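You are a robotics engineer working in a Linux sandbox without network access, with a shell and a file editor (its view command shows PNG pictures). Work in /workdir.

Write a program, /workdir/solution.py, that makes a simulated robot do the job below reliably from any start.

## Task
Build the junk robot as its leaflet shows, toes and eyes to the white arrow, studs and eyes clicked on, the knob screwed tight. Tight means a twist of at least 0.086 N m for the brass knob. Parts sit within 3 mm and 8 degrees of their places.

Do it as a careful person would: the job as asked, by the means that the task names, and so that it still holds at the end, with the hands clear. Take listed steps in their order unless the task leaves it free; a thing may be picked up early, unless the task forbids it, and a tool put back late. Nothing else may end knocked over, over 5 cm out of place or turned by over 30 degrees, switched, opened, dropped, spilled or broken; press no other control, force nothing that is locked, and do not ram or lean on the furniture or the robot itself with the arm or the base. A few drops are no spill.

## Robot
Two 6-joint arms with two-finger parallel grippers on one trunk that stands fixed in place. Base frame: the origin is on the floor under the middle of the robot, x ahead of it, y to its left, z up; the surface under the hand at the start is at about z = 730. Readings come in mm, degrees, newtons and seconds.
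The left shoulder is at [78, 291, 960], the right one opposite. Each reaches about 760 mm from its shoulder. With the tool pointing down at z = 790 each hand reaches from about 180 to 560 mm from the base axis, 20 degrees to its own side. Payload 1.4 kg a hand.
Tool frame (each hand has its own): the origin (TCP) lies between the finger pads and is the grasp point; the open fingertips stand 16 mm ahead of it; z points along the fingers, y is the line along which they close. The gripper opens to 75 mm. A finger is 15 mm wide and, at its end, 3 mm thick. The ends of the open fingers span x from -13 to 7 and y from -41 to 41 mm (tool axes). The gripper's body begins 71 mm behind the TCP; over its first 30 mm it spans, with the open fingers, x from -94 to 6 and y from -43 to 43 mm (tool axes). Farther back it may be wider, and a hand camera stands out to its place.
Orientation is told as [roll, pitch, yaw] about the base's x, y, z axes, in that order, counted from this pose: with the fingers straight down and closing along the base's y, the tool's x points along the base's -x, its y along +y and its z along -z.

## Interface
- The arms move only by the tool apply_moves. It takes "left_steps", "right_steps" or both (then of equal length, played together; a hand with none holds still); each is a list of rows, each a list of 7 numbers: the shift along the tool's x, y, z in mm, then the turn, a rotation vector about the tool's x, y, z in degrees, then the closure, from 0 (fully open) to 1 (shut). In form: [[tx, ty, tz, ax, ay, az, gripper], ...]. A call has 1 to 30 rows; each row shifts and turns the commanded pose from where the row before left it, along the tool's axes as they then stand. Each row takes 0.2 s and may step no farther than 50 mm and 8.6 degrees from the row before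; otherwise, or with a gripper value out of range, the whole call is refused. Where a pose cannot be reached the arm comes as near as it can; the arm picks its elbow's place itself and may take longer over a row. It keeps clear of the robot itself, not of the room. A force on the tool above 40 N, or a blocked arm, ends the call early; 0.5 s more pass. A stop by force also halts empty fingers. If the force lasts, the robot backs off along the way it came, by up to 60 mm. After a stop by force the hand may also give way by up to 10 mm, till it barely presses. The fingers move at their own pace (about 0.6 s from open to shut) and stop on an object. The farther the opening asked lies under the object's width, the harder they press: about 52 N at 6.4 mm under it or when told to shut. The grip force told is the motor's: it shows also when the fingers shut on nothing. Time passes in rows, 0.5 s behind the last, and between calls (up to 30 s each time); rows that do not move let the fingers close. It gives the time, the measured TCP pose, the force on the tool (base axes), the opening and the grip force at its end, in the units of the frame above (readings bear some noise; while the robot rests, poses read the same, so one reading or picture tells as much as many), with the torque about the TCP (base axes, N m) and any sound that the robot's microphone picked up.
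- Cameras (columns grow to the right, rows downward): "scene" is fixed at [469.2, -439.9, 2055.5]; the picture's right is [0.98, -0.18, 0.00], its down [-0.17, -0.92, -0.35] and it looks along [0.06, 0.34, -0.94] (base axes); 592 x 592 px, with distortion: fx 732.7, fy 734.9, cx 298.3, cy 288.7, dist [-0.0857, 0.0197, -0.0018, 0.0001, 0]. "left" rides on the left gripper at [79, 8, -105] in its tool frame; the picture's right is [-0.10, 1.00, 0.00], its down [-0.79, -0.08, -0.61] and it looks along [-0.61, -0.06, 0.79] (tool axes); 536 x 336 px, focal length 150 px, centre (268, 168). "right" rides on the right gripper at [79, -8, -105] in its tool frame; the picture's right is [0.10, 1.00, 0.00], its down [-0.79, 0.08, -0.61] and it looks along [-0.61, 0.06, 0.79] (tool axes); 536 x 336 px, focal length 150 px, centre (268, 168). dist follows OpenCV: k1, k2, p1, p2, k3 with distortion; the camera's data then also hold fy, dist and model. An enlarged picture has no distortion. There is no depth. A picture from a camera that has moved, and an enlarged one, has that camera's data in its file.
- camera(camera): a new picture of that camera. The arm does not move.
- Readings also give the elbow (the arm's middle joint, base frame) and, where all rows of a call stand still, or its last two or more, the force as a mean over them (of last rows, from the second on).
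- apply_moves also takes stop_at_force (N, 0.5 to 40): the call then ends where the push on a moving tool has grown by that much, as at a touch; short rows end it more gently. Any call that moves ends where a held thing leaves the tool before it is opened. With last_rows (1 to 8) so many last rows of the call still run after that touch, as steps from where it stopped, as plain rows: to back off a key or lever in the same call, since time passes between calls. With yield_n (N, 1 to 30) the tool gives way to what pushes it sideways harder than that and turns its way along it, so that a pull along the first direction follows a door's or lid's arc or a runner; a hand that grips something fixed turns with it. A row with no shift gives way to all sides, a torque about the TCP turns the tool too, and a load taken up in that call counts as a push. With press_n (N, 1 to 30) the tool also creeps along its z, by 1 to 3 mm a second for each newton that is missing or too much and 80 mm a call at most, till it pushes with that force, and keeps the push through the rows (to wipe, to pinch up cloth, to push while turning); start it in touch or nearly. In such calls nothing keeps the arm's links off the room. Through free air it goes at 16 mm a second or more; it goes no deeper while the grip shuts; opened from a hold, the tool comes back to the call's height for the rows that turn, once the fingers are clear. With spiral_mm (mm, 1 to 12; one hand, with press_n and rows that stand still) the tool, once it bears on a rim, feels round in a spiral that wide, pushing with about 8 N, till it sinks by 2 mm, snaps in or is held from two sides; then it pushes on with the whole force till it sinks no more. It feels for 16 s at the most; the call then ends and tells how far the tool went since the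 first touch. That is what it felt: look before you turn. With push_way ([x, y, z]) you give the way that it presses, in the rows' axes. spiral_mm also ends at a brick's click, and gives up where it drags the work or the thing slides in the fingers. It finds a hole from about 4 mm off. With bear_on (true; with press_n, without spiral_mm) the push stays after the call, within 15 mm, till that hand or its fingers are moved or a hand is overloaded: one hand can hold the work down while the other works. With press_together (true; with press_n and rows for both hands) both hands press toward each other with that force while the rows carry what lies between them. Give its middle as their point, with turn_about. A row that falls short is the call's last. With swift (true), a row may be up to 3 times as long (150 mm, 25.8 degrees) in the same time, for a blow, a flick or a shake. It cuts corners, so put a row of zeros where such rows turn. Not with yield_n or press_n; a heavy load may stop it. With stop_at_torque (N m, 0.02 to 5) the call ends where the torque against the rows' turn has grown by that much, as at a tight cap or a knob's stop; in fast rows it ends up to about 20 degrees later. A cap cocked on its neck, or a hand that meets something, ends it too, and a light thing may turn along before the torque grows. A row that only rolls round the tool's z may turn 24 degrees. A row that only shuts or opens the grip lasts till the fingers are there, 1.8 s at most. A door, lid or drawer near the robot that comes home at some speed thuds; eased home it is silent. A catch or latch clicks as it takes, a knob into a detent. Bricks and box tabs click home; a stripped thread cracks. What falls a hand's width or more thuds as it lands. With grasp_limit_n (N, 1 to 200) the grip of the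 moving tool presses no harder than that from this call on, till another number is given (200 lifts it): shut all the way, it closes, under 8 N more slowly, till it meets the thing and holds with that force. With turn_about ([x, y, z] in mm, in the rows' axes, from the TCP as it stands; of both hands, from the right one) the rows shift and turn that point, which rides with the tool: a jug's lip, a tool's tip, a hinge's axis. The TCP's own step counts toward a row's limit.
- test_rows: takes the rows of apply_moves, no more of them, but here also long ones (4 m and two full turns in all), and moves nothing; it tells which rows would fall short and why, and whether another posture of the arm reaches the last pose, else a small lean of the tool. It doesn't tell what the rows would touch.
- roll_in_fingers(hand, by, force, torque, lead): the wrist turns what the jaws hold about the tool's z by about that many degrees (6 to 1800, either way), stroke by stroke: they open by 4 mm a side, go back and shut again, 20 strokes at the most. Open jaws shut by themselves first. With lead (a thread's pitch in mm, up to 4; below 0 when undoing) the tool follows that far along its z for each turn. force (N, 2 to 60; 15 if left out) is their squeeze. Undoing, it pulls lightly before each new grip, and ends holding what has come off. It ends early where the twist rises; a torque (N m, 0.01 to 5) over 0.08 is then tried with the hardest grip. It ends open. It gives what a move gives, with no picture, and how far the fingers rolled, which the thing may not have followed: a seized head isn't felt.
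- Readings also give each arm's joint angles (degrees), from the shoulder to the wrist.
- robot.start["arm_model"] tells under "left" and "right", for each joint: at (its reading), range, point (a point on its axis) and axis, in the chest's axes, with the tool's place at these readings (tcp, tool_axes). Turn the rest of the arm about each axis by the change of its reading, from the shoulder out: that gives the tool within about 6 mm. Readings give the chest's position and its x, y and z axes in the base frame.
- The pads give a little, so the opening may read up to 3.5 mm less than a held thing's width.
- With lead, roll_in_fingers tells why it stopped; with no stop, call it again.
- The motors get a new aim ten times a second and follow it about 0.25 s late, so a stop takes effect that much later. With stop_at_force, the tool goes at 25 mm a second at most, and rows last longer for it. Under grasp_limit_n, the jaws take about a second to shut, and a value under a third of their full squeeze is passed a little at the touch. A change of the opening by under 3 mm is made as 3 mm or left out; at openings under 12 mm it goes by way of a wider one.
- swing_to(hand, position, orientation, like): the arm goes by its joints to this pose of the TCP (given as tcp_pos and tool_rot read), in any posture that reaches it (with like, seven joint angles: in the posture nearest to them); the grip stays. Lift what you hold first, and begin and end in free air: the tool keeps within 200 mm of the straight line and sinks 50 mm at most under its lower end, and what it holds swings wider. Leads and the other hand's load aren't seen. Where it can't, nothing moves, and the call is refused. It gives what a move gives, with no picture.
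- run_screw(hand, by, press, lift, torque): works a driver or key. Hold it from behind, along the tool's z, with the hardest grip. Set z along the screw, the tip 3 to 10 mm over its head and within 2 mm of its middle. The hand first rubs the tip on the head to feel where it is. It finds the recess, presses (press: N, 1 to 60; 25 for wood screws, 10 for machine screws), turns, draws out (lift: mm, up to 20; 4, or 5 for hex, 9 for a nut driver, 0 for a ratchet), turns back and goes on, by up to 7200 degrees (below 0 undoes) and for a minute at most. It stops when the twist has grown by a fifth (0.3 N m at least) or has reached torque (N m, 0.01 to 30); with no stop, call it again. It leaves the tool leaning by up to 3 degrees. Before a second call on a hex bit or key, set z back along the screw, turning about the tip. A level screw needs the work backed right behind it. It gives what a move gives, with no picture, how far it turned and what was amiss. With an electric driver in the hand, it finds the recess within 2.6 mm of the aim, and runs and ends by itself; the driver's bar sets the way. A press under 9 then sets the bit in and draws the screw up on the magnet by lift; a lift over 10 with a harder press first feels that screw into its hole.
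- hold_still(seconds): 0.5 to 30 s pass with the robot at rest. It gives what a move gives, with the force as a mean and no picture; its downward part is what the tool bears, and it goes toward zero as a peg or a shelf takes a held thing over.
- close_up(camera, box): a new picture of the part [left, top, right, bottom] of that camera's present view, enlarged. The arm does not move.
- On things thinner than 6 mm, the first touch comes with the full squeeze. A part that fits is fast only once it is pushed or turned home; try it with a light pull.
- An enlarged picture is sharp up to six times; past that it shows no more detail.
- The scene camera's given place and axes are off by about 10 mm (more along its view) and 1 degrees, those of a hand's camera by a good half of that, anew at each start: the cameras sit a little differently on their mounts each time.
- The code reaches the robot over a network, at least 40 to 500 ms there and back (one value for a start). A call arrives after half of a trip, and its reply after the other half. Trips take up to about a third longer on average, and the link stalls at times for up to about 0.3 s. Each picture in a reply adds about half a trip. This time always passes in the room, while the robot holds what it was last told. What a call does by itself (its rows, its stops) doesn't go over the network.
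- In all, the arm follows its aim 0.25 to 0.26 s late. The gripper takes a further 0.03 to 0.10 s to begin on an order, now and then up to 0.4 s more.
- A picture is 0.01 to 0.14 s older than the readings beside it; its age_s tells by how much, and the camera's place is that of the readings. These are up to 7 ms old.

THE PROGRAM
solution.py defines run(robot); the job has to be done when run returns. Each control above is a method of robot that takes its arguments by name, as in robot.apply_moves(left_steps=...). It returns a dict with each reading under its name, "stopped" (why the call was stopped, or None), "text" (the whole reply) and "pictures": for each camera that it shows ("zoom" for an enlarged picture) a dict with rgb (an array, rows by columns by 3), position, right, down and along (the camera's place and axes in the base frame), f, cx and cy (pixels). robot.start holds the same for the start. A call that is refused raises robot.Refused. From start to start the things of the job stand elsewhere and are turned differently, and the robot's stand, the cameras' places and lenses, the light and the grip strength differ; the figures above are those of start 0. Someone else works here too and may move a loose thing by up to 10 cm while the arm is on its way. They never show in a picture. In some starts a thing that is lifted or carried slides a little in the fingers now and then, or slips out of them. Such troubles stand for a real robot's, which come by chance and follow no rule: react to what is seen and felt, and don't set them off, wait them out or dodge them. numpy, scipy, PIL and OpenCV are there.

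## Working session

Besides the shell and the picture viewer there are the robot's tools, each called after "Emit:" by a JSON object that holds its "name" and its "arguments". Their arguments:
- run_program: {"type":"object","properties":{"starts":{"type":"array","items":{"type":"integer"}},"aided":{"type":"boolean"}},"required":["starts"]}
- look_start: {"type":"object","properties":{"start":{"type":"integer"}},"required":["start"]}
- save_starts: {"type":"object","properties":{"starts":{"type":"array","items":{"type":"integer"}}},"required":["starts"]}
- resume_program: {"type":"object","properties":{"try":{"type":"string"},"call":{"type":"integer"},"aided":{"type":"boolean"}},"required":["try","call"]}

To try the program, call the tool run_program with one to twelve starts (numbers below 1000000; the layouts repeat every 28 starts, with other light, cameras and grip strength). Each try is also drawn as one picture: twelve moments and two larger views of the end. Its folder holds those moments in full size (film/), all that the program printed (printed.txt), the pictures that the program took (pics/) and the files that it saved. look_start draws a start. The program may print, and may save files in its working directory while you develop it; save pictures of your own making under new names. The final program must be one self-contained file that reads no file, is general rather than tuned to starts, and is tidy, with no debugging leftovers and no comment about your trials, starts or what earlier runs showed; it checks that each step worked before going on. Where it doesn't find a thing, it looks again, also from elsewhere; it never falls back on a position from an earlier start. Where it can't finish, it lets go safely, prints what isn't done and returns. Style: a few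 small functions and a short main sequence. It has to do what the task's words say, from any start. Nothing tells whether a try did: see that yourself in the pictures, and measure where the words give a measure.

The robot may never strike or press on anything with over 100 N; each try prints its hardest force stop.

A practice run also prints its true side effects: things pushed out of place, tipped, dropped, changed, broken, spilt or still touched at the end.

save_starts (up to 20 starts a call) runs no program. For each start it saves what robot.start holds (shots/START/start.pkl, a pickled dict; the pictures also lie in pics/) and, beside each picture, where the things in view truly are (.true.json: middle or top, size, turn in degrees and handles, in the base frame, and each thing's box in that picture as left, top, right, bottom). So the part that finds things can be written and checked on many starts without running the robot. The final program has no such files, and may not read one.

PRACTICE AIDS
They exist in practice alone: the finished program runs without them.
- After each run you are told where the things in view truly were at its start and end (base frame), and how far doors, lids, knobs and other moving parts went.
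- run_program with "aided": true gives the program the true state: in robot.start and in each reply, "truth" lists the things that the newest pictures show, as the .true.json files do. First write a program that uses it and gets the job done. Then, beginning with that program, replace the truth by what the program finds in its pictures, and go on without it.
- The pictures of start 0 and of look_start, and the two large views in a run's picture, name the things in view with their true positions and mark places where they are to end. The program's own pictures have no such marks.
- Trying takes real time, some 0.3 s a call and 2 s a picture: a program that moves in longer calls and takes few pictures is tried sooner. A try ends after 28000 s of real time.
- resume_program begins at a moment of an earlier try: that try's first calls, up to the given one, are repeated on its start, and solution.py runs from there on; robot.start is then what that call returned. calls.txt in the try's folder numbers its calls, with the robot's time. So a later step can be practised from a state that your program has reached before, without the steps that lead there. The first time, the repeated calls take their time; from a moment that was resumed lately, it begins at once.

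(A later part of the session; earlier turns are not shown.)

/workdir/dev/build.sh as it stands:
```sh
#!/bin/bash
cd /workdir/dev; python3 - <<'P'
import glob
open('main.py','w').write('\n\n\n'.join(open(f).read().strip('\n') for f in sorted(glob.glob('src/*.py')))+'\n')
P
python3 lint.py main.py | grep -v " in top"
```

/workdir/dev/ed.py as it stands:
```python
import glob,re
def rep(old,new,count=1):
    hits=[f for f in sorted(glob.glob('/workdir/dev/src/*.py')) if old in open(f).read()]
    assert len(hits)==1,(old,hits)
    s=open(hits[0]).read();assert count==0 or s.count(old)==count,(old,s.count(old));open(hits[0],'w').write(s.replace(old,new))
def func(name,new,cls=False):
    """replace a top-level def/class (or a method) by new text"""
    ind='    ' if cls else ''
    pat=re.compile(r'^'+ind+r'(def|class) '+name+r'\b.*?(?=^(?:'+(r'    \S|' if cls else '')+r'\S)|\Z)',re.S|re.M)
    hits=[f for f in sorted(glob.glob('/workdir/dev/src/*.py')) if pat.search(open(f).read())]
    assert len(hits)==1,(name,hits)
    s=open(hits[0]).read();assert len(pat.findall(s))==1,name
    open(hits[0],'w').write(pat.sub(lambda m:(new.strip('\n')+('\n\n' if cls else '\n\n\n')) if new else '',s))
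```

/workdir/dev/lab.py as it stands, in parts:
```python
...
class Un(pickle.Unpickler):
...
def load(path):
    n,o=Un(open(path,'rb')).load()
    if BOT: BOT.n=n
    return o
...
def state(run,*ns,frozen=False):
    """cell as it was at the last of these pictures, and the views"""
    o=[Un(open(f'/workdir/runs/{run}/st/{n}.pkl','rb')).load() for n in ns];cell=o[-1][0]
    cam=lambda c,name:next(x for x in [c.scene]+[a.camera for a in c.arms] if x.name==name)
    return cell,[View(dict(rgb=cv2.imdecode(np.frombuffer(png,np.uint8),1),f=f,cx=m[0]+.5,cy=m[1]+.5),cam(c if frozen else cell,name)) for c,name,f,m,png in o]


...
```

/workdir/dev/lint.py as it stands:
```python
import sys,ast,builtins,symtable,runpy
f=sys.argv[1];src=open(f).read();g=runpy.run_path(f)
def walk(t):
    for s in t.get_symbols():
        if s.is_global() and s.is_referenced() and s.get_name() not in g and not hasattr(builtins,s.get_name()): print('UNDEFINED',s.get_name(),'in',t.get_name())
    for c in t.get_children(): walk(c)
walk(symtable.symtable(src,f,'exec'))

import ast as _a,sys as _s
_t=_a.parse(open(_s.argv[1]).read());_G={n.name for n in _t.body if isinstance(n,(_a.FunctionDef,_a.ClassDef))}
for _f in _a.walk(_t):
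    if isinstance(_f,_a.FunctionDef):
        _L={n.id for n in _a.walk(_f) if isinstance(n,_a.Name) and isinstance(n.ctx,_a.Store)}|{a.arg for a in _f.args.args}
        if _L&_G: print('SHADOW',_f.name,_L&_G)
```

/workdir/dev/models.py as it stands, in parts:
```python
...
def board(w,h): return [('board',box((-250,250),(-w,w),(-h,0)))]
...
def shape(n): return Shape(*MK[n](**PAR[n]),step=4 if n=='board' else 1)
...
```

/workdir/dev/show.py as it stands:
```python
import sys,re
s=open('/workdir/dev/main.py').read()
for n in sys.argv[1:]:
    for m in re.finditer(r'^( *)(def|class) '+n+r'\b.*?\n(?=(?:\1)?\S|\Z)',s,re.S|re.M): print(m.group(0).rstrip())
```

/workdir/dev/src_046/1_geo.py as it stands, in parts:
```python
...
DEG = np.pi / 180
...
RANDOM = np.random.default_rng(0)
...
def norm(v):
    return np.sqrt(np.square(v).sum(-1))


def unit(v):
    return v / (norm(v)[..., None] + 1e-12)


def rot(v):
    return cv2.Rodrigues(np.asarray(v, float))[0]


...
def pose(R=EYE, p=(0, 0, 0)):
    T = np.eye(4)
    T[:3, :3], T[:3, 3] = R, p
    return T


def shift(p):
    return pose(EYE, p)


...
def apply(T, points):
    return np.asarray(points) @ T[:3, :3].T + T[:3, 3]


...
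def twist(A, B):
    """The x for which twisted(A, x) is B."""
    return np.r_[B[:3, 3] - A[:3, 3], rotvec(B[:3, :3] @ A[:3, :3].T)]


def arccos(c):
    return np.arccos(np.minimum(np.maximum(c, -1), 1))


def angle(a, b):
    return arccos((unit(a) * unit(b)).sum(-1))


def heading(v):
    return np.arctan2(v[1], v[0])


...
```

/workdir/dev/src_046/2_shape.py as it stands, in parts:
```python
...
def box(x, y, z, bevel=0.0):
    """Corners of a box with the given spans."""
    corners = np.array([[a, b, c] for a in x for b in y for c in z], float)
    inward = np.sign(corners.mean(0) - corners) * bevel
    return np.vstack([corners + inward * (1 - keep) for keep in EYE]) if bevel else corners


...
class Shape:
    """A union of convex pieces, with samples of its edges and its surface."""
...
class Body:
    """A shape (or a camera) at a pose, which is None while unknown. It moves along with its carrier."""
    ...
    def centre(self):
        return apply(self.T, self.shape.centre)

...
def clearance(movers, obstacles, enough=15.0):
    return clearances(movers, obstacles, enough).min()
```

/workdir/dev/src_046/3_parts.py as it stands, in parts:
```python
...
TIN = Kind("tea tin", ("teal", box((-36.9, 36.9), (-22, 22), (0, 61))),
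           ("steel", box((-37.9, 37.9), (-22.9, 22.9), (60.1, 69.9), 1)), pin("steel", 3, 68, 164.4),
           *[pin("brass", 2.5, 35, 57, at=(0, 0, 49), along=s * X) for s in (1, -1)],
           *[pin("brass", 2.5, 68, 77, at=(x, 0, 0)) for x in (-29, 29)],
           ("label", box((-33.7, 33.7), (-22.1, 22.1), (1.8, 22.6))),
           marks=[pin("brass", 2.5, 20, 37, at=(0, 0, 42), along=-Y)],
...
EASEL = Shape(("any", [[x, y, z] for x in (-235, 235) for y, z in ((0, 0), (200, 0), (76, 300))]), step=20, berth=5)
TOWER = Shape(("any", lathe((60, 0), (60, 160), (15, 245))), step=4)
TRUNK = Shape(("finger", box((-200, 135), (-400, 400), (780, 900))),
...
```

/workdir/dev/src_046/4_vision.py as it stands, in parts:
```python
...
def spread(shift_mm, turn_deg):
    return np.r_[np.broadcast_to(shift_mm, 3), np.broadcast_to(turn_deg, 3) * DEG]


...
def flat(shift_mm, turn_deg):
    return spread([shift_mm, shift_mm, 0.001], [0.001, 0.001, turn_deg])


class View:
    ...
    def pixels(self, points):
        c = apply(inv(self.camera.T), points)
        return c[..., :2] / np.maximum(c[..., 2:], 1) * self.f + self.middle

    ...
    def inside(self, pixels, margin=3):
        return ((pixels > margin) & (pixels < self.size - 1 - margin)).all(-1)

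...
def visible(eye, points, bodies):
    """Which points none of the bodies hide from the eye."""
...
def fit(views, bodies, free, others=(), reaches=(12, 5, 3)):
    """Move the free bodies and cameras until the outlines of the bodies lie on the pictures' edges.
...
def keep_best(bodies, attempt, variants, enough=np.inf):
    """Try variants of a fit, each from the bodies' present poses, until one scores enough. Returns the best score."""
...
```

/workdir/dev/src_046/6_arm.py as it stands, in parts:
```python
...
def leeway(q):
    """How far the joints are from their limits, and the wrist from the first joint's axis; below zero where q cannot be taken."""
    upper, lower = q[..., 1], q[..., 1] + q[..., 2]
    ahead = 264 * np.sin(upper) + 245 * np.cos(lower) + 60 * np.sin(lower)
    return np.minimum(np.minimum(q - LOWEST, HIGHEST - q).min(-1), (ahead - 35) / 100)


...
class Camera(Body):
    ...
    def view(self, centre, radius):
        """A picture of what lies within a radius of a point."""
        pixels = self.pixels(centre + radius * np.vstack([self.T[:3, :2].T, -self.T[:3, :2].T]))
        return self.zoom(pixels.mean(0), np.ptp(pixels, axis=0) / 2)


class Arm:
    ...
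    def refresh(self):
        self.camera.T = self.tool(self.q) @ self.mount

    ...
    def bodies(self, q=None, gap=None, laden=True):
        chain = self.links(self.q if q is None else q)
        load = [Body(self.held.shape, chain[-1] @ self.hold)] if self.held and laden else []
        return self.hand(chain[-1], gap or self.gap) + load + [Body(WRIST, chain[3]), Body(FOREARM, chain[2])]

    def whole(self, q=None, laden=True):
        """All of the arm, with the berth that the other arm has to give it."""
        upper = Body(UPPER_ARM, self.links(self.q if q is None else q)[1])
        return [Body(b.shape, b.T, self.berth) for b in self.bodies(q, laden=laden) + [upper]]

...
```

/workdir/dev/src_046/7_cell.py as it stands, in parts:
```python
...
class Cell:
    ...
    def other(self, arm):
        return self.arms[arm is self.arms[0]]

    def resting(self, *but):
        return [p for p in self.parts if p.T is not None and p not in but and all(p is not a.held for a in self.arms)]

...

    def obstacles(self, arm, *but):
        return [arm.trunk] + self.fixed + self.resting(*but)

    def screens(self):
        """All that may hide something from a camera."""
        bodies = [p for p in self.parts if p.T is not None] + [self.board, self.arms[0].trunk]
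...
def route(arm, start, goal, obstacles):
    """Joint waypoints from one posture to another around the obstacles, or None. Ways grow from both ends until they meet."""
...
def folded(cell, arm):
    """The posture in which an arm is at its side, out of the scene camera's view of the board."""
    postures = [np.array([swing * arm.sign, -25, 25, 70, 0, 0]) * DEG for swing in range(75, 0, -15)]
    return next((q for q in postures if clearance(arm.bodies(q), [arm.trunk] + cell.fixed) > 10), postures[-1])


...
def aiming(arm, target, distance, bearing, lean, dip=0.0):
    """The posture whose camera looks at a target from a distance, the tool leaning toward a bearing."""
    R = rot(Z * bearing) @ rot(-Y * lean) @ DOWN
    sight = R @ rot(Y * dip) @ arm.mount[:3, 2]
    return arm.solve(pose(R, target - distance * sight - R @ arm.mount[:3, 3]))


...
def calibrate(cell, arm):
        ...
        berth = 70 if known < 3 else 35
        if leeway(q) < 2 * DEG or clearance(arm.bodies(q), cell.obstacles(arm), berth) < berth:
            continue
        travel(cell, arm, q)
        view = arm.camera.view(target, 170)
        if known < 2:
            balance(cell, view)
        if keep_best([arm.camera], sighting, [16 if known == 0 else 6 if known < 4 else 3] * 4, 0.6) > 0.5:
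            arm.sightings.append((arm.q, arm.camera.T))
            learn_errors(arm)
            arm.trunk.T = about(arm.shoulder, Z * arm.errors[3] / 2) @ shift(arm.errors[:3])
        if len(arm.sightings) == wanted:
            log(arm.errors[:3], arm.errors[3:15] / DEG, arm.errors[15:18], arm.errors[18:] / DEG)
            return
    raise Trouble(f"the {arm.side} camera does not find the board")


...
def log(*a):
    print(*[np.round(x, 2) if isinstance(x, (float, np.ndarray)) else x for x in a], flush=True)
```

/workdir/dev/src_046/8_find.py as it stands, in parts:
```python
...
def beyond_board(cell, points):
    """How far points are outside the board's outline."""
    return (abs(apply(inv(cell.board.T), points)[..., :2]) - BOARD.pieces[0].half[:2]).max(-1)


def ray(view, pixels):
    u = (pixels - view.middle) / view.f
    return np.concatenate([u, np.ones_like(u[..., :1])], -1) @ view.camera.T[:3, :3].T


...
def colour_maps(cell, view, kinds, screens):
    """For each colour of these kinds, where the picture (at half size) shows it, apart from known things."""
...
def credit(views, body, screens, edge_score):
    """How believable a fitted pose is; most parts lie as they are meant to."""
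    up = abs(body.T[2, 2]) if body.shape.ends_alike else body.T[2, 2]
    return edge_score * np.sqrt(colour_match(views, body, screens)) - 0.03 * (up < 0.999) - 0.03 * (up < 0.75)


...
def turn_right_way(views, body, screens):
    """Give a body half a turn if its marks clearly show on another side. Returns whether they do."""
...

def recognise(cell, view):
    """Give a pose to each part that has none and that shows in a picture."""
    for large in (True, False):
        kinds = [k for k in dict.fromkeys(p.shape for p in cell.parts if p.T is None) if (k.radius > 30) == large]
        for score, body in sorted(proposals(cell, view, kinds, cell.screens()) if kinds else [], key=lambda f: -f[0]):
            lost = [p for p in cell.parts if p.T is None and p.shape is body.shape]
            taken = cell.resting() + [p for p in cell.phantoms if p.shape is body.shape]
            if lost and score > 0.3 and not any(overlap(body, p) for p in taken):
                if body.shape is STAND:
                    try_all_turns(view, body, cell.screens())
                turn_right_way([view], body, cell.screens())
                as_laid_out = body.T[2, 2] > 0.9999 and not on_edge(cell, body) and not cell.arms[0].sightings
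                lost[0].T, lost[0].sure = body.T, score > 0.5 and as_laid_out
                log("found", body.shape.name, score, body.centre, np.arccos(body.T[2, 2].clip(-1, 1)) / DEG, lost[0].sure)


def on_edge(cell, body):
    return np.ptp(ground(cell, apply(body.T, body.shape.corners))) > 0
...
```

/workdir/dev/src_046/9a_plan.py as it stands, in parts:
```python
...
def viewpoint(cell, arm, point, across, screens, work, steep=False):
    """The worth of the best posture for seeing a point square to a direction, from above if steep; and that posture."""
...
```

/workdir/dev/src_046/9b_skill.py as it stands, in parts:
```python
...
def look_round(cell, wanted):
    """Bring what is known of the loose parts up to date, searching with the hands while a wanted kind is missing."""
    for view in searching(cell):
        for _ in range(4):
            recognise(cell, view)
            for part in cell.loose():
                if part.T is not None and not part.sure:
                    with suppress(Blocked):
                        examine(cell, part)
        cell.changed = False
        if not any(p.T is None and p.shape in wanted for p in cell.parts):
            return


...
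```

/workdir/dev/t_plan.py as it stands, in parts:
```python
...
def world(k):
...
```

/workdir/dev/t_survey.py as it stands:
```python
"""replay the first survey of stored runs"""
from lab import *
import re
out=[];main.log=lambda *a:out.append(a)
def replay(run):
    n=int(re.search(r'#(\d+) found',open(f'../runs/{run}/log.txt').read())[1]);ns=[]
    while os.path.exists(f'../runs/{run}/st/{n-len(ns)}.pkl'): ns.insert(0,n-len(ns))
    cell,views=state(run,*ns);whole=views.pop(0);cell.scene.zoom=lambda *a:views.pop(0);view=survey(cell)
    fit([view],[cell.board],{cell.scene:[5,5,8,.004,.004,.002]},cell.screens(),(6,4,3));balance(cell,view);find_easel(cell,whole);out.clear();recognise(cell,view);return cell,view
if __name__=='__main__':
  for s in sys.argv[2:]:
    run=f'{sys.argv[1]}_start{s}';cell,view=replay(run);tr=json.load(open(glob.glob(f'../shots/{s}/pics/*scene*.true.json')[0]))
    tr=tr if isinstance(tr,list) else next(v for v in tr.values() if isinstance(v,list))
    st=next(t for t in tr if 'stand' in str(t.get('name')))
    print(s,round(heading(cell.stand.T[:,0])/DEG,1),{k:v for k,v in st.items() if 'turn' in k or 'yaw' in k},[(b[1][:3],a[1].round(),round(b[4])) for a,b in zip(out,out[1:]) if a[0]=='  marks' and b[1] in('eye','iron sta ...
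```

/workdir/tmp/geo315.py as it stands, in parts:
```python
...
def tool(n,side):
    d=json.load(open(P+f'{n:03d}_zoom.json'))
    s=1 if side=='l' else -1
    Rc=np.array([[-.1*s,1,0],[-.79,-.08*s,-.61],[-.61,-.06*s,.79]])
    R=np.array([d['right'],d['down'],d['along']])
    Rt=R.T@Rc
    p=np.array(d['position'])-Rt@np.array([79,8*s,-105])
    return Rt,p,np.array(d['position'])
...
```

View /workdir/tmp/g.png

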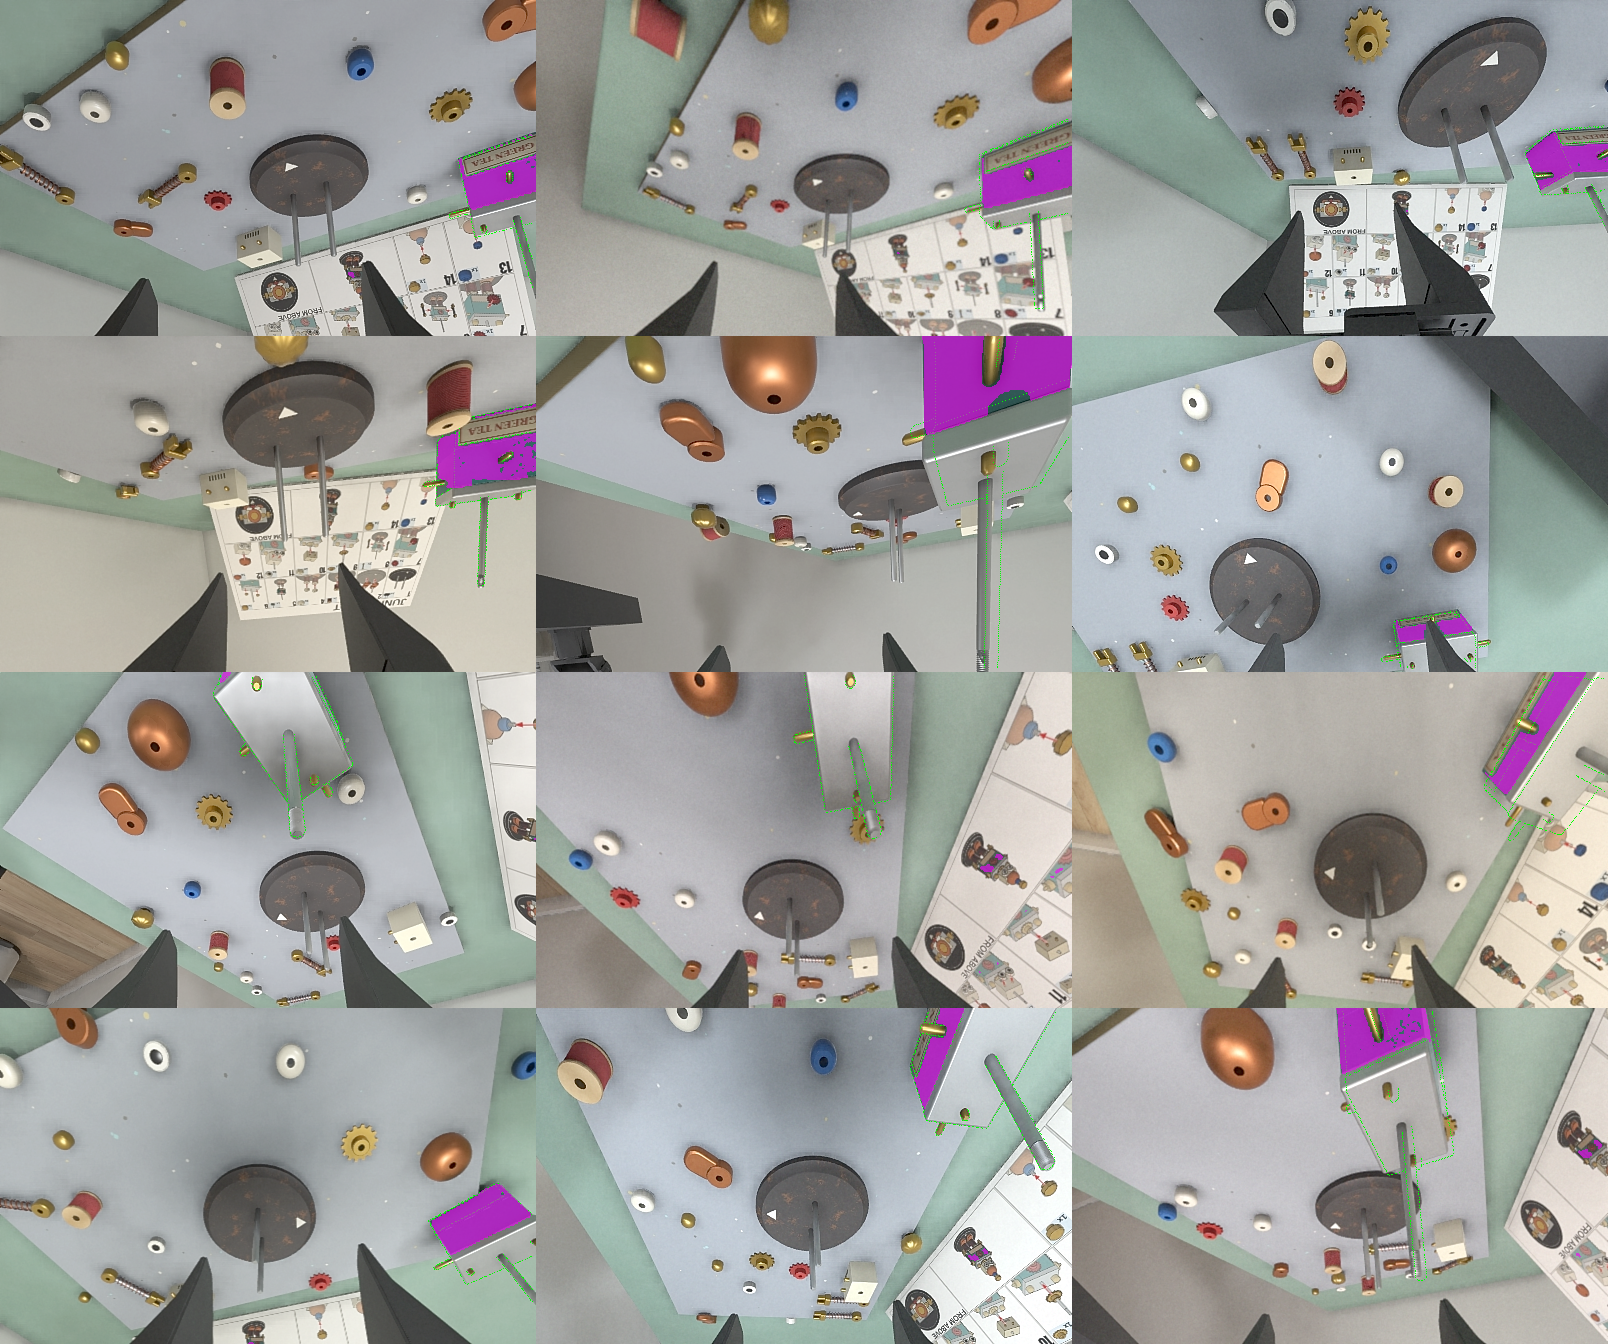

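```bash
cd /workdir/dev; cat > e_.py <<'E'
from ed import *
rep('''def recognise(cell, view):
    """Give a pose to each part that has none and that shows in a picture."""
''','''def find_tin(cell, view):
    """Fit the tin, upright, to the largest teal patch over the board; most of it may be hidden."""
    def attempt(turn):
        tin.T = pose(rot(Z * turn * DEG), start)
        for doubt in (15, 5, 1.5):
            score = fit([view], [tin], {tin: flat(doubt, doubt)}, screens, (int(2 * doubt * density) + 4, 5, 3))[0]
        return credit([view], tin, screens, score)

    tin, screens, eye = Body(TIN, np.eye(4)), cell.screens(), view.camera.T[:3, 3]
    _, _, frames, middles = cv2.connectedComponentsWithStats(np.uint8(colour_maps(cell, view, [TIN], screens)["teal"] > 0.5))
    sights = ray(view, 2 * middles)
    depths = (cell.board.T[2, 3] + 40 - eye[2]) / sights[:, 2]
    places = eye + sights * depths[:, None]
    areas = frames[:, 4] * (2 * depths / view.f) ** 2 * (beyond_board(cell, places) < 30) * (depths > 0)
    areas[0] = 0
    n = areas.argmax()
    start, density = places[n] + 20 * unit(sights[n] * [1, 1, 0]) - 40 * Z, view.f / depths[n]
    if areas[n] > 50 and keep_best([tin], attempt, range(0, 360, 30), 0.55) > 0.38:
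        turn_right_way([view], tin, screens)
        cell.tin.T, cell.tin.sure = tin.T, False
        log("found tea tin upright", tin.centre)


def recognise(cell, view):
    """Give a pose to each part that has none and that shows in a picture."""
''')
E
python3 e_.py; bash build.sh; cat > t_tin.py <<'E'
"""find_tin in stored calibration pictures"""
from lab import *
import time
main.log=lambda *a:0
_kb=main.keep_best;S=[]
def kb(*a,**k):
    r=_kb(*a,**k);S.append((r,a[0][0].T));return r
main.keep_best=kb
for run in sys.argv[1:]:
    rows=[]
    for n in range(27,60):
        p=f'../runs/{run}/st/{n}.pkl'
        if not os.path.exists(p): continue
        name=Un(open(p,'rb')).load()[1]
        if name!='left': continue
        cell,(v,)=state(run,n)
        if cell.tin.T is None or v.camera.T[2,3]<940: continue
        T=cell.tin.T;c=apply(T,[0,0,35]);px=v.pixels(c);d=norm(c-v.camera.T[:3,3])
        marks=[cell.board]+cell.resting()
        for r in (20,8): fit([v],marks,{v.camera:4*spread(1,.17)},cell.screens(),(r,6,4,3))
        cell.tin.T=None;t=time.time();S.clear()
        find_tin(cell,v)
        rows.append(f"{n}: in{int(v.inside(px,20))} d{d:.0f} px{v.f/d:.1f} "+(f"s{S[0][0]:.2f} e{norm(S[0][1][:3,3]-T[:3,3]):.0f} a{angle(S[0][1][:3,0],T[:3,0])/DEG:.0f}" if S else "none")+f" {time.time()-t:.0f}s"+(" FOUND" if cell.tin.T is not None else ""))
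    print(run,*rows,sep='\n   ')
E
time (for g in "294 295 296 297" "298 299 301 302"; do (for s in $g; do OMP_NUM_THREADS=1 python3 t_tin.py 045_start$s > ../tmp/tin$s.txt 2>&1; done) & done; wait); cat ../tmp/tin29*.txt ../tmp/tin30*.txt
```

```text
SHADOW find_tin {'frames'}
045_start294
   30: in0 d355 px1.0 none 0s
   32: in0 d303 px0.9 s0.08 e45 a122 1s
   34: in1 d364 px0.9 s0.61 e0 a0 0s FOUND
   36: in0 d282 px1.1 none 0s
   38: in0 d302 px0.9 none 0s
   40: in0 d269 px1.2 none 0s
   42: in1 d385 px0.6 s0.58 e0 a179 0s FOUND
   44: in0 d328 px0.6 s0.55 e0 a1 1s FOUND
   46: in1 d365 px0.8 s0.61 e0 a1 0s FOUND
   48: in0 d206 px1.2 none 0s
   50: in0 d274 px0.7 none 0s
   52: in0 d284 px1.1 none 0s
045_start295
   29: in0 d299 px0.9 none 0s
   31: in1 d330 px0.9 s0.57 e0 a180 0s FOUND
   33: in0 d456 px0.8 s0.54 e1 a179 0s FOUND
   35: in0 d263 px1.3 s0.60 e0 a0 1s FOUND
   37: in0 d354 px0.9 none 0s
   41: in1 d279 px0.9 s0.26 e26 a87 1s
   43: in0 d416 px0.7 none 0s
   48: in0 d251 px1.3 none 0s
   50: in0 d315 px0.9 none 0s
   52: in0 d296 px1.2 none 0s
045_start296
   29: in0 d323 px1.0 s0.04 e448 a180 0s
   31: in1 d343 px1.0 s0.57 e0 a180 0s FOUND
   33: in1 d360 px0.9 s0.54 e0 a180 0s FOUND
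   35: in0 d275 px0.9 none 0s
   37: in1 d299 px1.1 s0.56 e0 a179 0s FOUND
   39: in0 d266 px0.9 none 0s
   41: in1 d410 px0.9 s0.60 e0 a180 0s FOUND
   45: in1 d320 px1.0 s0.63 e0 a180 0s FOUND
   47: in0 d192 px1.1 none 0s
   49: in0 d284 px1.1 none 0s
   51: in0 d302 px1.2 none 0s
045_start297
   31: in1 d238 px1.0 s0.56 e0 a0 0s FOUND
   33: in0 d331 px0.9 s0.58 e0 a180 0s FOUND
   35: in1 d411 px0.7 s0.55 e0 a179 0s FOUND
   40: in1 d263 px1.1 s0.59 e0 a0 1s FOUND
   42: in1 d343 px1.1 s0.56 e0 a0 1s FOUND
   44: in1 d475 px0.8 s0.61 e0 a0 0s FOUND
   46: in1 d463 px0.8 s0.62 e0 a180 0s FOUND
   48: in0 d334 px0.8 none 0s
   50: in1 d246 px1.3 none 0s
   52: in0 d218 px1.1 none 0s
   54: in1 d217 px1.1 s0.60 e0 a180 0s FOUND
045_start298
   30: in1 d308 px0.9 s0.50 e0 a180 1s FOUND
   32: in0 d290 px0.9 none 0s
   34: in0 d366 px1.0 none 0s
   36: in0 d282 px1.1 none 0s
   38: in1 d294 px0.9 s0.57 e0 a180 0s FOUND
   40: in1 d226 px1.1 s0.54 e0 a180 1s FOUND
   42: in1 d460 px0.7 s0.57 e0 a180 0s FOUND
   46: in0 d334 px0.7 s0.21 e7 a168 0s
   48: in0 d256 px1.3 none 0s
   50: in0 d272 px1.2 s0.08 e66 a90 1s
   52: in0 d210 px1.1 s0.14 e33 a179 1s
045_start299
   30: in0 d298 px0.9 none 0s
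   32: in0 d301 px1.2 none 0s
   34: in0 d322 px1.0 s0.50 e0 a0 1s FOUND
   40: in0 d256 px1.0 none 0s
   42: in1 d395 px0.8 s0.47 e0 a1 1s FOUND
   44: in0 d362 px0.9 s0.46 e21 a89 0s FOUND
   46: in1 d337 px0.8 s0.48 e0 a0 1s FOUND
   48: in0 d213 px1.2 none 0s
   50: in0 d254 px1.0 none 0s
   52: in0 d222 px1.2 none 0s
045_start301
   31: in1 d350 px1.0 s0.55 e0 a180 0s FOUND
   33: in0 d353 px1.0 none 0s
   35: in1 d329 px1.0 s0.55 e0 a179 1s FOUND
   37: in0 d275 px0.9 s0.57 e0 a179 0s FOUND
   39: in0 d296 px0.9 none 0s
   41: in0 d257 px1.1 none 0s
   45: in1 d351 px0.7 s0.53 e0 a179 0s FOUND
   47: in0 d424 px0.6 none 0s
   49: in0 d229 px1.5 none 0s
   51: in1 d353 px1.0 s0.59 e1 a180 0s FOUND
   53: in0 d187 px1.0 none 0s
045_start302
   30: in0 d287 px1.0 s0.17 e23 a89 1s
   32: in0 d389 px0.9 s0.60 e34 a88 0s FOUND
   34: in1 d318 px0.8 s0.56 e0 a0 0s FOUND
   36: in1 d263 px1.2 none 0s
   38: in1 d310 px1.0 s0.58 e0 a180 0s FOUND
   40: in0 d244 px1.2 none 0s
   44: in0 d415 px0.8 s0.51 e1 a1 0s FOUND
   49: in1 d268 px1.3 s0.53 e0 a0 1s FOUND
   51: in0 d286 px0.9 none 0s
   53: in0 d382 px0.9 s0.54 e0 a0 1s FOUND
real	0m21.121s
user	0m40.546s
sys	0m0.250s
```

```bash
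cd /workdir/dev; python3 show.py clearances clearance withdraw drag bring_near; cat > e_.py <<'E'
from ed import *
func('find_tin','''def find_tin(cell, view):
    """Fit the tin, upright, to the largest teal patch over the board. It counts as found if the foot of its rod shows."""
    def attempt(turn):
        tin.T = pose(rot(Z * turn * DEG), places[n] + 20 * unit(sights[n] * [1, 1, 0]) - 40 * Z)
        for doubt in (15, 5, 1.5):
            score = fit([view], [tin], {tin: flat(doubt, doubt)}, screens, (int(2 * doubt * view.f / depths[n]) + 4, 5, 3))[0]
        foot = apply(tin.T, [[0, 0, 70]])
        return credit([view], tin, screens, score) * (view.inside(view.pixels(foot)) & visible(eye, foot, screens))[0]

    tin, screens, eye = Body(TIN, np.eye(4)), cell.screens(), view.camera.T[:3, 3]
    _, _, blobs, middles = cv2.connectedComponentsWithStats(np.uint8(colour_maps(cell, view, [TIN], screens)["teal"] > 0.5))
    sights = ray(view, 2 * middles)
    depths = (cell.board.T[2, 3] + 40 - eye[2]) / sights[:, 2]
    places = eye + sights * depths[:, None]
    areas = np.r_[0, blobs[1:, 4]] * (2 * depths / view.f) ** 2 * (beyond_board(cell, places) < 30) * (depths > 0)
    n = areas.argmax()
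    if areas[n] > 50 and keep_best([tin], attempt, range(0, 180, 30)) > 0.38:
        turn_right_way([view], tin, screens)
        cell.tin.T, cell.tin.sure = tin.T, False
        log("found tea tin upright", tin.centre)
''')
rep('''                log("found", body.shape.name, score, body.centre, np.arccos(body.T[2, 2].clip(-1, 1)) / DEG, lost[0].sure)
''','''                log("found", body.shape.name, score, body.centre, np.arccos(body.T[2, 2].clip(-1, 1)) / DEG, lost[0].sure)
        if large and cell.tin.T is None:
            find_tin(cell, view)
''')
rep('''    def obstacles(self, arm, *but):
        return [arm.trunk] + self.fixed + self.resting(*but)
''','''    def obstacles(self, arm, *but):
        """What an arm has to keep clear of. While the tall tin is missing, empty hands stay above the height of its rod."""
        missing = self.tin.T is None and not any(a.held for a in self.arms)
        return [arm.trunk] + self.fixed + self.resting(*but) + [Body(HEADROOM, self.board.T)] * missing
''')
rep('''TOWER = Shape(''','''HEADROOM = Shape(("any", box((-250, 250), (-165, 165), (0, 165))), step=50)
TOWER = Shape(''')
rep('''            arm.sightings.append((arm.q, arm.camera.T))
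''','''            arm.sightings.append((arm.q, arm.camera.T))
            if cell.tin.T is None:
                find_tin(cell, arm.camera.view(cell.board.centre, 300))
''')
rep('''    """Bring what is known of the loose parts up to date, searching with the hands while a wanted kind is missing."""''',
    '''    """Bring what is known of the loose parts up to date, searching with the hands while a wanted kind or the tin is missing."""''')
rep('''        if not any(p.T is None and p.shape in wanted for p in cell.parts):''','''        if not any(p.T is None and p.shape in (*wanted, TIN) for p in cell.parts):''')
E
python3 e_.py; bash build.sh; sed -n 1,60p t_plan.py
```

```text
def clearances(movers, obstacles, enough):
    """The distance of each mover from each obstacle, less their berths; never more than enough."""
    centres = np.array([b.centre for b in obstacles])
    radii = np.array([b.shape.radius + b.berth for b in obstacles])
    gaps = np.full((len(movers), len(obstacles)), float(enough))
    for a, row in zip(movers, gaps):
        for n in np.flatnonzero(norm(centres - a.centre) - radii < a.shape.radius + a.berth + enough):
            small, large = sorted((a, obstacles[n]), key=lambda b: b.shape.radius)
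            points, berth = apply(inv(large.T) @ small.T, small.shape.cloud), small.berth + large.berth
            for piece in large.shape.pieces:
                near = points[(abs(points - piece.centre) < piece.half + row[n] + berth).all(1)]
                if len(near):
                    row[n] = min(row[n], piece.distance(near).min() - berth)
    return gaps
def clearance(movers, obstacles, enough=15.0):
    return clearances(movers, obstacles, enough).min()
def withdraw(cell, arm):
    """Draw a hand back into the open."""
    way = escape(arm, arm.q, cell.obstacles(arm) + cell.other(arm).whole())[1:]
    if way:
        arm.glide(way, 10)
def drag(cell, part, arm, start, pull, gap, force):
    """Drag a part along with the fingertips, then look where it has got to."""
    log("drag", part.shape.name, arm.side, start[:3, 3], pull, force, arm.solve(start) / DEG)
    start = shift(Z * -10) @ hover(cell, arm, part, start, gap)
    arm.go(start, 8, free=False)
    way = [arm.solve(shift(step) @ start) for step in np.linspace(0, pull, 6)]
    pushes = [force * (0.3 * unit(pull) * (n > 0) - Z) for n in range(6)]
    arm.glide([q + arm.sway(q, Z * 16) @ push / STIFFNESS for q, push in zip(way, pushes)], 7, False)
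    arm.go(shift(Z * 45) @ arm.T, 12)
    cell.drags.append((part.centre, pull))
    part.T = None
    look_round(cell, [part.shape])
def bring_near(cell, part):
    """Do one thing that makes a part easier to take: move it, drag it, or clear a neighbour away."""
    def hinders(other):
        T, other.T = other.T, None
        takeable = free_grips(cell, part, 1) or best_drag(cell, part)
        other.T = T
        return bool(takeable)

    if move_aside(cell, part):
        return
    if way := best_drag(cell, part):
        return drag(cell, part, *way)
    neighbours = sorted(cell.loose(), key=lambda p: norm(p.centre - part.centre) - p.shape.radius)[:4]
    neighbours = [p for p in neighbours if p is not part and p.sure and p.regrips < 3 and norm(p.centre - part.centre) < 220]
    if not any(move_aside(cell, p) for p in sorted(neighbours, key=hinders, reverse=True)):
        raise Trouble(f"the {part.shape.name} is out of reach")
from lab import *
class Fake:
    def __init__(s,k): s.start=pickle.load(open(f'../shots/{k}/start.pkl','rb'))
LOG=[];main.log=lambda *a:LOG.append(a)
def world(k):
  cell=Cell(Fake(k));find_board(cell,cell.scene.data);v=View(cell.scene.data,cell.scene);v.pixels=cell.scene.pixels;find_easel(cell,v)
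  for t in json.load(open(glob.glob(f'../shots/{k}/**/*scene*.true.json',recursive=True)[0]))['things']:
    p=next(p for p in cell.parts if p.T is None and p.shape.name==t['name'].replace(' cotton',''));R=rot(Z*t['yaw']*DEG);c=np.array(t['centre'])
    if p.shape is not HEAD:
        l=apply(inv(cell.board.T),c);n=(abs(l[:2])-[250,165]).argmax();R=rot(np.cross(Z,cell.board.T[:3,n]*np.sign(l[n]))*t['tilt']*DEG)@R
    p.T=pose(R,c-R@p.shape.centre);settle(cell,p,c+Z*1000)
  for p in cell.parts:
    while p.T is None:
        T=cell.board.T@shift(RANDOM.uniform([-235,-150,0],[235,150,0]))
        if clearance([Body(p.shape,T)],cell.resting())>14 and T[0,3]>195: p.T=T
  for p in cell.parts: p.sure=True
  return cell

def plan(cell,first=0):
  st=cell.stand;t0=time.process_time()
  def turn(cell,w):
    while abs(w)>.05:
        g,t=turning_grip(cell,st,w);st.T=st.T@pose(rot(Z*t));w-=t;print(f'<{g.arm.side[0]}{t/DEG:.0f}>',end='')
  def drag(cell,part,arm,T,pull):
    part.T=shift(.85*pull)@part.T;settle(cell,part,part.centre+Z*1000);print(f'({part.shape.name[-3:]} {arm.side[0]}{norm(pull):.0f})',end='')
  def lift(cell,g,part):
    g.arm.p=part;print(f'[{"" if part.shape is s.kind else part.shape.name[-3:]+" "}{g.arm.side[0]}{angle(g.local[:3,2],-Z)/DEG*np.sign(-g.local[2,0]):.0f}{"" if g.width==part.shape.grips[0][1] else "w%d"%g.width}]',end='')
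  def lay_down(cell,arm,T):
    p=arm.p;up=T[2,:3];k=p.shape;p.regrips+=1
    ups=[rot(Z*(heading(up)-heading(r[2]))*k.plain)@r[2] for r in k.rests+[DOWN]*k.ends_alike+[rot(-Y*np.pi/2)]*(k is LIMB)];u=max(ups,key=lambda u:u@up)
    p.T=T@about(k.centre,unit(np.cross(up,u))*-angle(up,u));settle(cell,p,p.centre+Z*1000)
    if k.tilt(T)>.01: print('>%.0f>%.0f'%(k.tilt(T)/DEG,k.tilt(p.T)/DEG),end='')
  main.turn_stand,main.drag,main.lift,main.lay_down=turn,drag,lift,lay_down
  for s in cell.seats[first:]:
    print(s.kind.name.split()[-1],end='')
    try:
      prepare(cell,s);part=fetch(cell,s).arm.p
      if LOG[-1][1]>1.5: print('%.1f'%LOG[-1][1],end='')
    except Trouble as e: print('FAIL',e,end='');part=cell.loose(s.kind)[0];Pk(open(f'/workdir/tmp/fail.pkl','wb')).dump((0,(cell,s)))
    part.T=s.at();part.attach(s.host);print(end=' ',flush=True)
  print('cpu %.0f'%(time.process_time()-t0))
if __name__=='__main__':
 for k in eval(sys.argv[1]):
  print('start',k,end=': ');plan(world(k))
```

```bash
cd /workdir/dev; cat > e_.py <<'E'
from ed import *
rep('''        T, other.T = other.T, None
        takeable''','''        T, other.T = other.T, shift(X * 5000) @ other.T  # as if it were not there
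        takeable''')
E
python3 e_.py; bash build.sh; grep -n "None" src/*.py | grep -E "\.T\b.*= .*None|\.T, .*= .*None" | grep -v " is None"; cat > t_slab.py <<'E'
from t_plan import *
for k in eval(sys.argv[1]):
    cell=world(k);cell.tin.T=None;slab=[cell.obstacles(cell.arms[0])[-1]];out=[];t=time.time()
    for arm in cell.arms:
        f=folded(cell,arm);obs=cell.obstacles(arm)+cell.other(arm).whole()
        out.append(f'{arm.side[0]} start {clearance(arm.bodies(),slab,300):.0f} fold {clearance(arm.bodies(f),slab,300):.0f} route {len(route(arm,arm.q,f,obs) or [])}')
        arm.q=f;arm.refresh()
    for arm in cell.arms:
      for known in (0,2,5):
        good=[]
        for _ in range(150):
            target = apply(cell.board.T, RANDOM.uniform([-130, -80, 0], [130, 80, 0]))
            bearing = heading(target - arm.shoulder) + (known > 1) * RANDOM.uniform(0.2, 1.3) * (-1) ** (known // 3)
            q = aiming(arm, target, RANDOM.uniform(220, 420), bearing, RANDOM.uniform(-15, 25 + 40 * (known > 2)) * DEG,RANDOM.uniform(15, 35) * DEG)
            berth = 70 if known < 3 else 35
            if not(leeway(q) < 2 * DEG or clearance(arm.bodies(q), cell.obstacles(arm), berth) < berth): good.append(q)
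        obs=cell.obstacles(arm)+cell.other(arm).whole()
        out.append(f'{arm.side[0]}{known}:{len(good)}'+('' if not good or route(arm,arm.q,good[0],obs) else 'NOROUTE'))
    for sp in ([-240,70,0],[80,-110,0]):
        pt=apply(cell.board.T,sp);c=[viewpoint(cell,a,pt,0*Z,cell.resting()+[cell.board]+o.bodies(),o.whole(),True)+(a,) for a,o in (cell.arms,cell.arms[::-1])]
        w,q,a=max(c,key=lambda c:c[0]);out.append(f'vp {w:.2f} d{norm((a.tool(q)@a.mount)[:3,3]-pt):.0f}' if q is not None else 'vp NONE')
    print(k,*out,f'{time.time()-t:.0f}s',sep=' | ',flush=True)
E
time (OMP_NUM_THREADS=1 python3 t_slab.py "[0,2,4,6,12,17]" > ../tmp/a.txt 2>&1 & OMP_NUM_THREADS=1 python3 t_slab.py "[1,3,7,22,23,315]" > ../tmp/b.txt 2>&1; wait); cat ../tmp/a.txt ../tmp/b.txt
```

```text
src/8_find.py:249:            part.T, cell.changed = None, True
src/9b_skill.py:65:    part.T = None
src/9b_skill.py:260:    part.T = None
0 | l start 85 fold 274 route 1 | r start 82 fold 281 route 1 | l0:5 | l2:0 | l5:11 | r0:3 | r2:1 | r5:12 | vp 1.64 d270 | vp 1.40 d300 | 2s
2 | l start 37 fold 172 route 1 | r start 38 fold 274 route 1 | l0:3 | l2:5 | l5:15 | r0:2 | r2:2 | r5:3 | vp 1.57 d301 | vp 1.50 d336 | 3s
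4 | l start 37 fold 155 route 1 | r start 52 fold 300 route 2 | l0:10 | l2:4 | l5:14 | r0:1 | r2:0 | r5:2 | vp 1.65 d281 | vp 1.55 d314 | 3s
6 | l start 37 fold 203 route 1 | r start 66 fold 300 route 1 | l0:6 | l2:5 | l5:8 | r0:1 | r2:0 | r5:6 | vp 1.33 d297 | vp 1.58 d290 | 2s
12 | l start 37 fold 191 route 1 | r start 88 fold 300 route 1 | l0:2 | l2:2 | l5:10 | r0:2 | r2:0 | r5:5 | vp 1.57 d300 | vp 1.47 d349 | 2s
17 | l start 97 fold 225 route 1 | r start 85 fold 300 route 1 | l0:8 | l2:5 | l5:9 | r0:0 | r2:1 | r5:3 | vp 1.62 d296 | vp 1.39 d311 | 2s
1 | l start 37 fold 195 route 1 | r start 38 fold 283 route 1 | l0:5 | l2:5 | l5:14 | r0:4 | r2:0 | r5:5 | vp 1.80 d219 | vp 1.31 d292 | 3s
3 | l start 36 fold 202 route 1 | r start 59 fold 300 route 1 | l0:3 | l2:6 | l5:14 | r0:2 | r2:0 | r5:3 | vp 1.65 d283 | vp 1.30 d307 | 2s
7 | l start 99 fold 165 route 1 | r start 65 fold 274 route 1 | l0:7 | l2:4 | l5:13 | r0:2 | r2:3 | r5:1 | vp 1.43 d266 | vp 1.19 d380 | 3s
22 | l start 75 fold 164 route 1 | r start 104 fold 300 route 1 | l0:4 | l2:7 | l5:8 | r0:1 | r2:0 | r5:1 | vp 1.70 d260 | vp 1.47 d317 | 2s
23 | l start 37 fold 240 route 1 | r start 38 fold 274 route 1 | l0:8 | l2:2 | l5:10 | r0:8 | r2:1 | r5:6 | vp 1.57 d311 | vp 1.11 d337 | 2s
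315 | l start 36 fold 163 route 1 | r start 78 fold 281 route 1 | l0:11 | l2:6 | l5:11 | r0:1 | r2:0 | r5:6 | vp 1.68 d271 | vp 1.33 d306 | 3s
real	0m24.000s
user	0m45.916s
sys	0m0.072s
```

```bash
cd /workdir/dev; cat > ../tmp/v.py <<'E'
import sys;sys.path.insert(0,'/workdir/dev')
import t_survey
from t_survey import *
_kb=main.keep_best
def kb(*a,**k):
    r=_kb(*a,**k)
    if a[0][0].shape is TIN: print('  tin fit',round(float(r),2),a[0][0].centre.round())
    return r
main.keep_best=kb
for run in ('045_start300','034_start164'):
    cell,view=replay(run);print(run,None if cell.tin.T is None else (cell.tin.centre.round(),heading(cell.tin.T[:,0])/DEG))
for run in ('045_start294','045_start297','045_start304','042_start224','040_start204','036_start170'):
    cell,view=replay(run);T=cell.tin.T;cell.tin.T=None;find_tin(cell,view);print(run,None if cell.tin.T is None else twist(T,cell.tin.T).round(2))
E
cd /workdir/dev; python3 ../tmp/v.py; cat wrapper.py; sed -n 88,110p lab.py; (python3 smoke.py 7 5 8 2>&1 | tail -3)
```

```text
  tin fit 0.55 [373. 272. 824.]
045_start300 (array([363., 262., 824.]), np.float64(-43.98075985723169))
034_start164 None
  tin fit 0.56 [404. 274. 824.]
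045_start294 [ 0.03 -0.05 -0.    0.   -0.   -0.  ]
  tin fit 0.59 [512. 328. 824.]
045_start297 [-0. -0. -0. -0.  0. -0.]
  tin fit 0.47 [330. 398. 824.]
045_start304 [-0.01 -0.   -0.   -0.    0.    0.  ]
  tin fit 0.44 [407. 262. 824.]
042_start224 [-0.01 -0.01 -0.    0.    0.    0.  ]
  tin fit 0.4 [401. 296. 824.]
040_start204 [ 0.03 -0.   -0.   -0.    0.    0.  ]
  tin fit 0.43 [389. 314. 824.]
036_start170 [-0.   -0.01 -0.    0.    0.   -0.  ]
import sys; sys.path.insert(0,'/workdir/dev')
import lab
def run(robot): lab.whole(robot,cap=125)
        for s in agenda(seats) if which is None else [seats[i] for i in which]:
            _log('==== seat',seats.index(s),s.kind.name);Bot.limit=BOT.n+800
            try: persist(cell,mount,s);done+=1
            except (Trouble,Stop):
                say('GAVE UP',s.kind.name);Bot.limit=1e9;cell.changed=True
                if s.kind not in (STUD,COG,LIMB,EYEBALL) or seats[-1].part or time.time()-T0>Bot.cap: break
            ckpt(cell,seats)
        persist(cell,park)
    except Stop: notes.append('TIME CAP')
    except Exception: traceback.print_exc(file=OUT);OUT.flush();notes.append(traceback.format_exc(limit=-1)[-300:])
    print('; '.join(notes)[-500:]);print(f'done {done} cpu {time.process_time():.0f} real {time.time()-T0:.0f} MB {resource.getrusage(0).ru_maxrss//1024}')
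def moves(run):
    f=open(f'/workdir/runs/{run}/moves.pkl','rb');o={}
    try:
        while 1: m=pickle.load(f);o[m['n']]=m
    except EOFError: return o
#173   seat 0.64 [0. 0. 0.] [0. 0. 0.]
269
smoke ok
```

```bash
cd /workdir/dev; cp final.py final_046.py; cat > ../solution.py <<'E'
import sys, os; sys.path.insert(0,'/workdir/dev')
import lab, main
def run(robot):
    if not os.getcwd().endswith(('164','300','315')):
        align = main.align_scene
        def hide(cell):
            align(cell); cell.tin.T = None
        main.align_scene = hide
    lab.whole(robot, which=[], cap=16)
E
```

```text
(no output)
```

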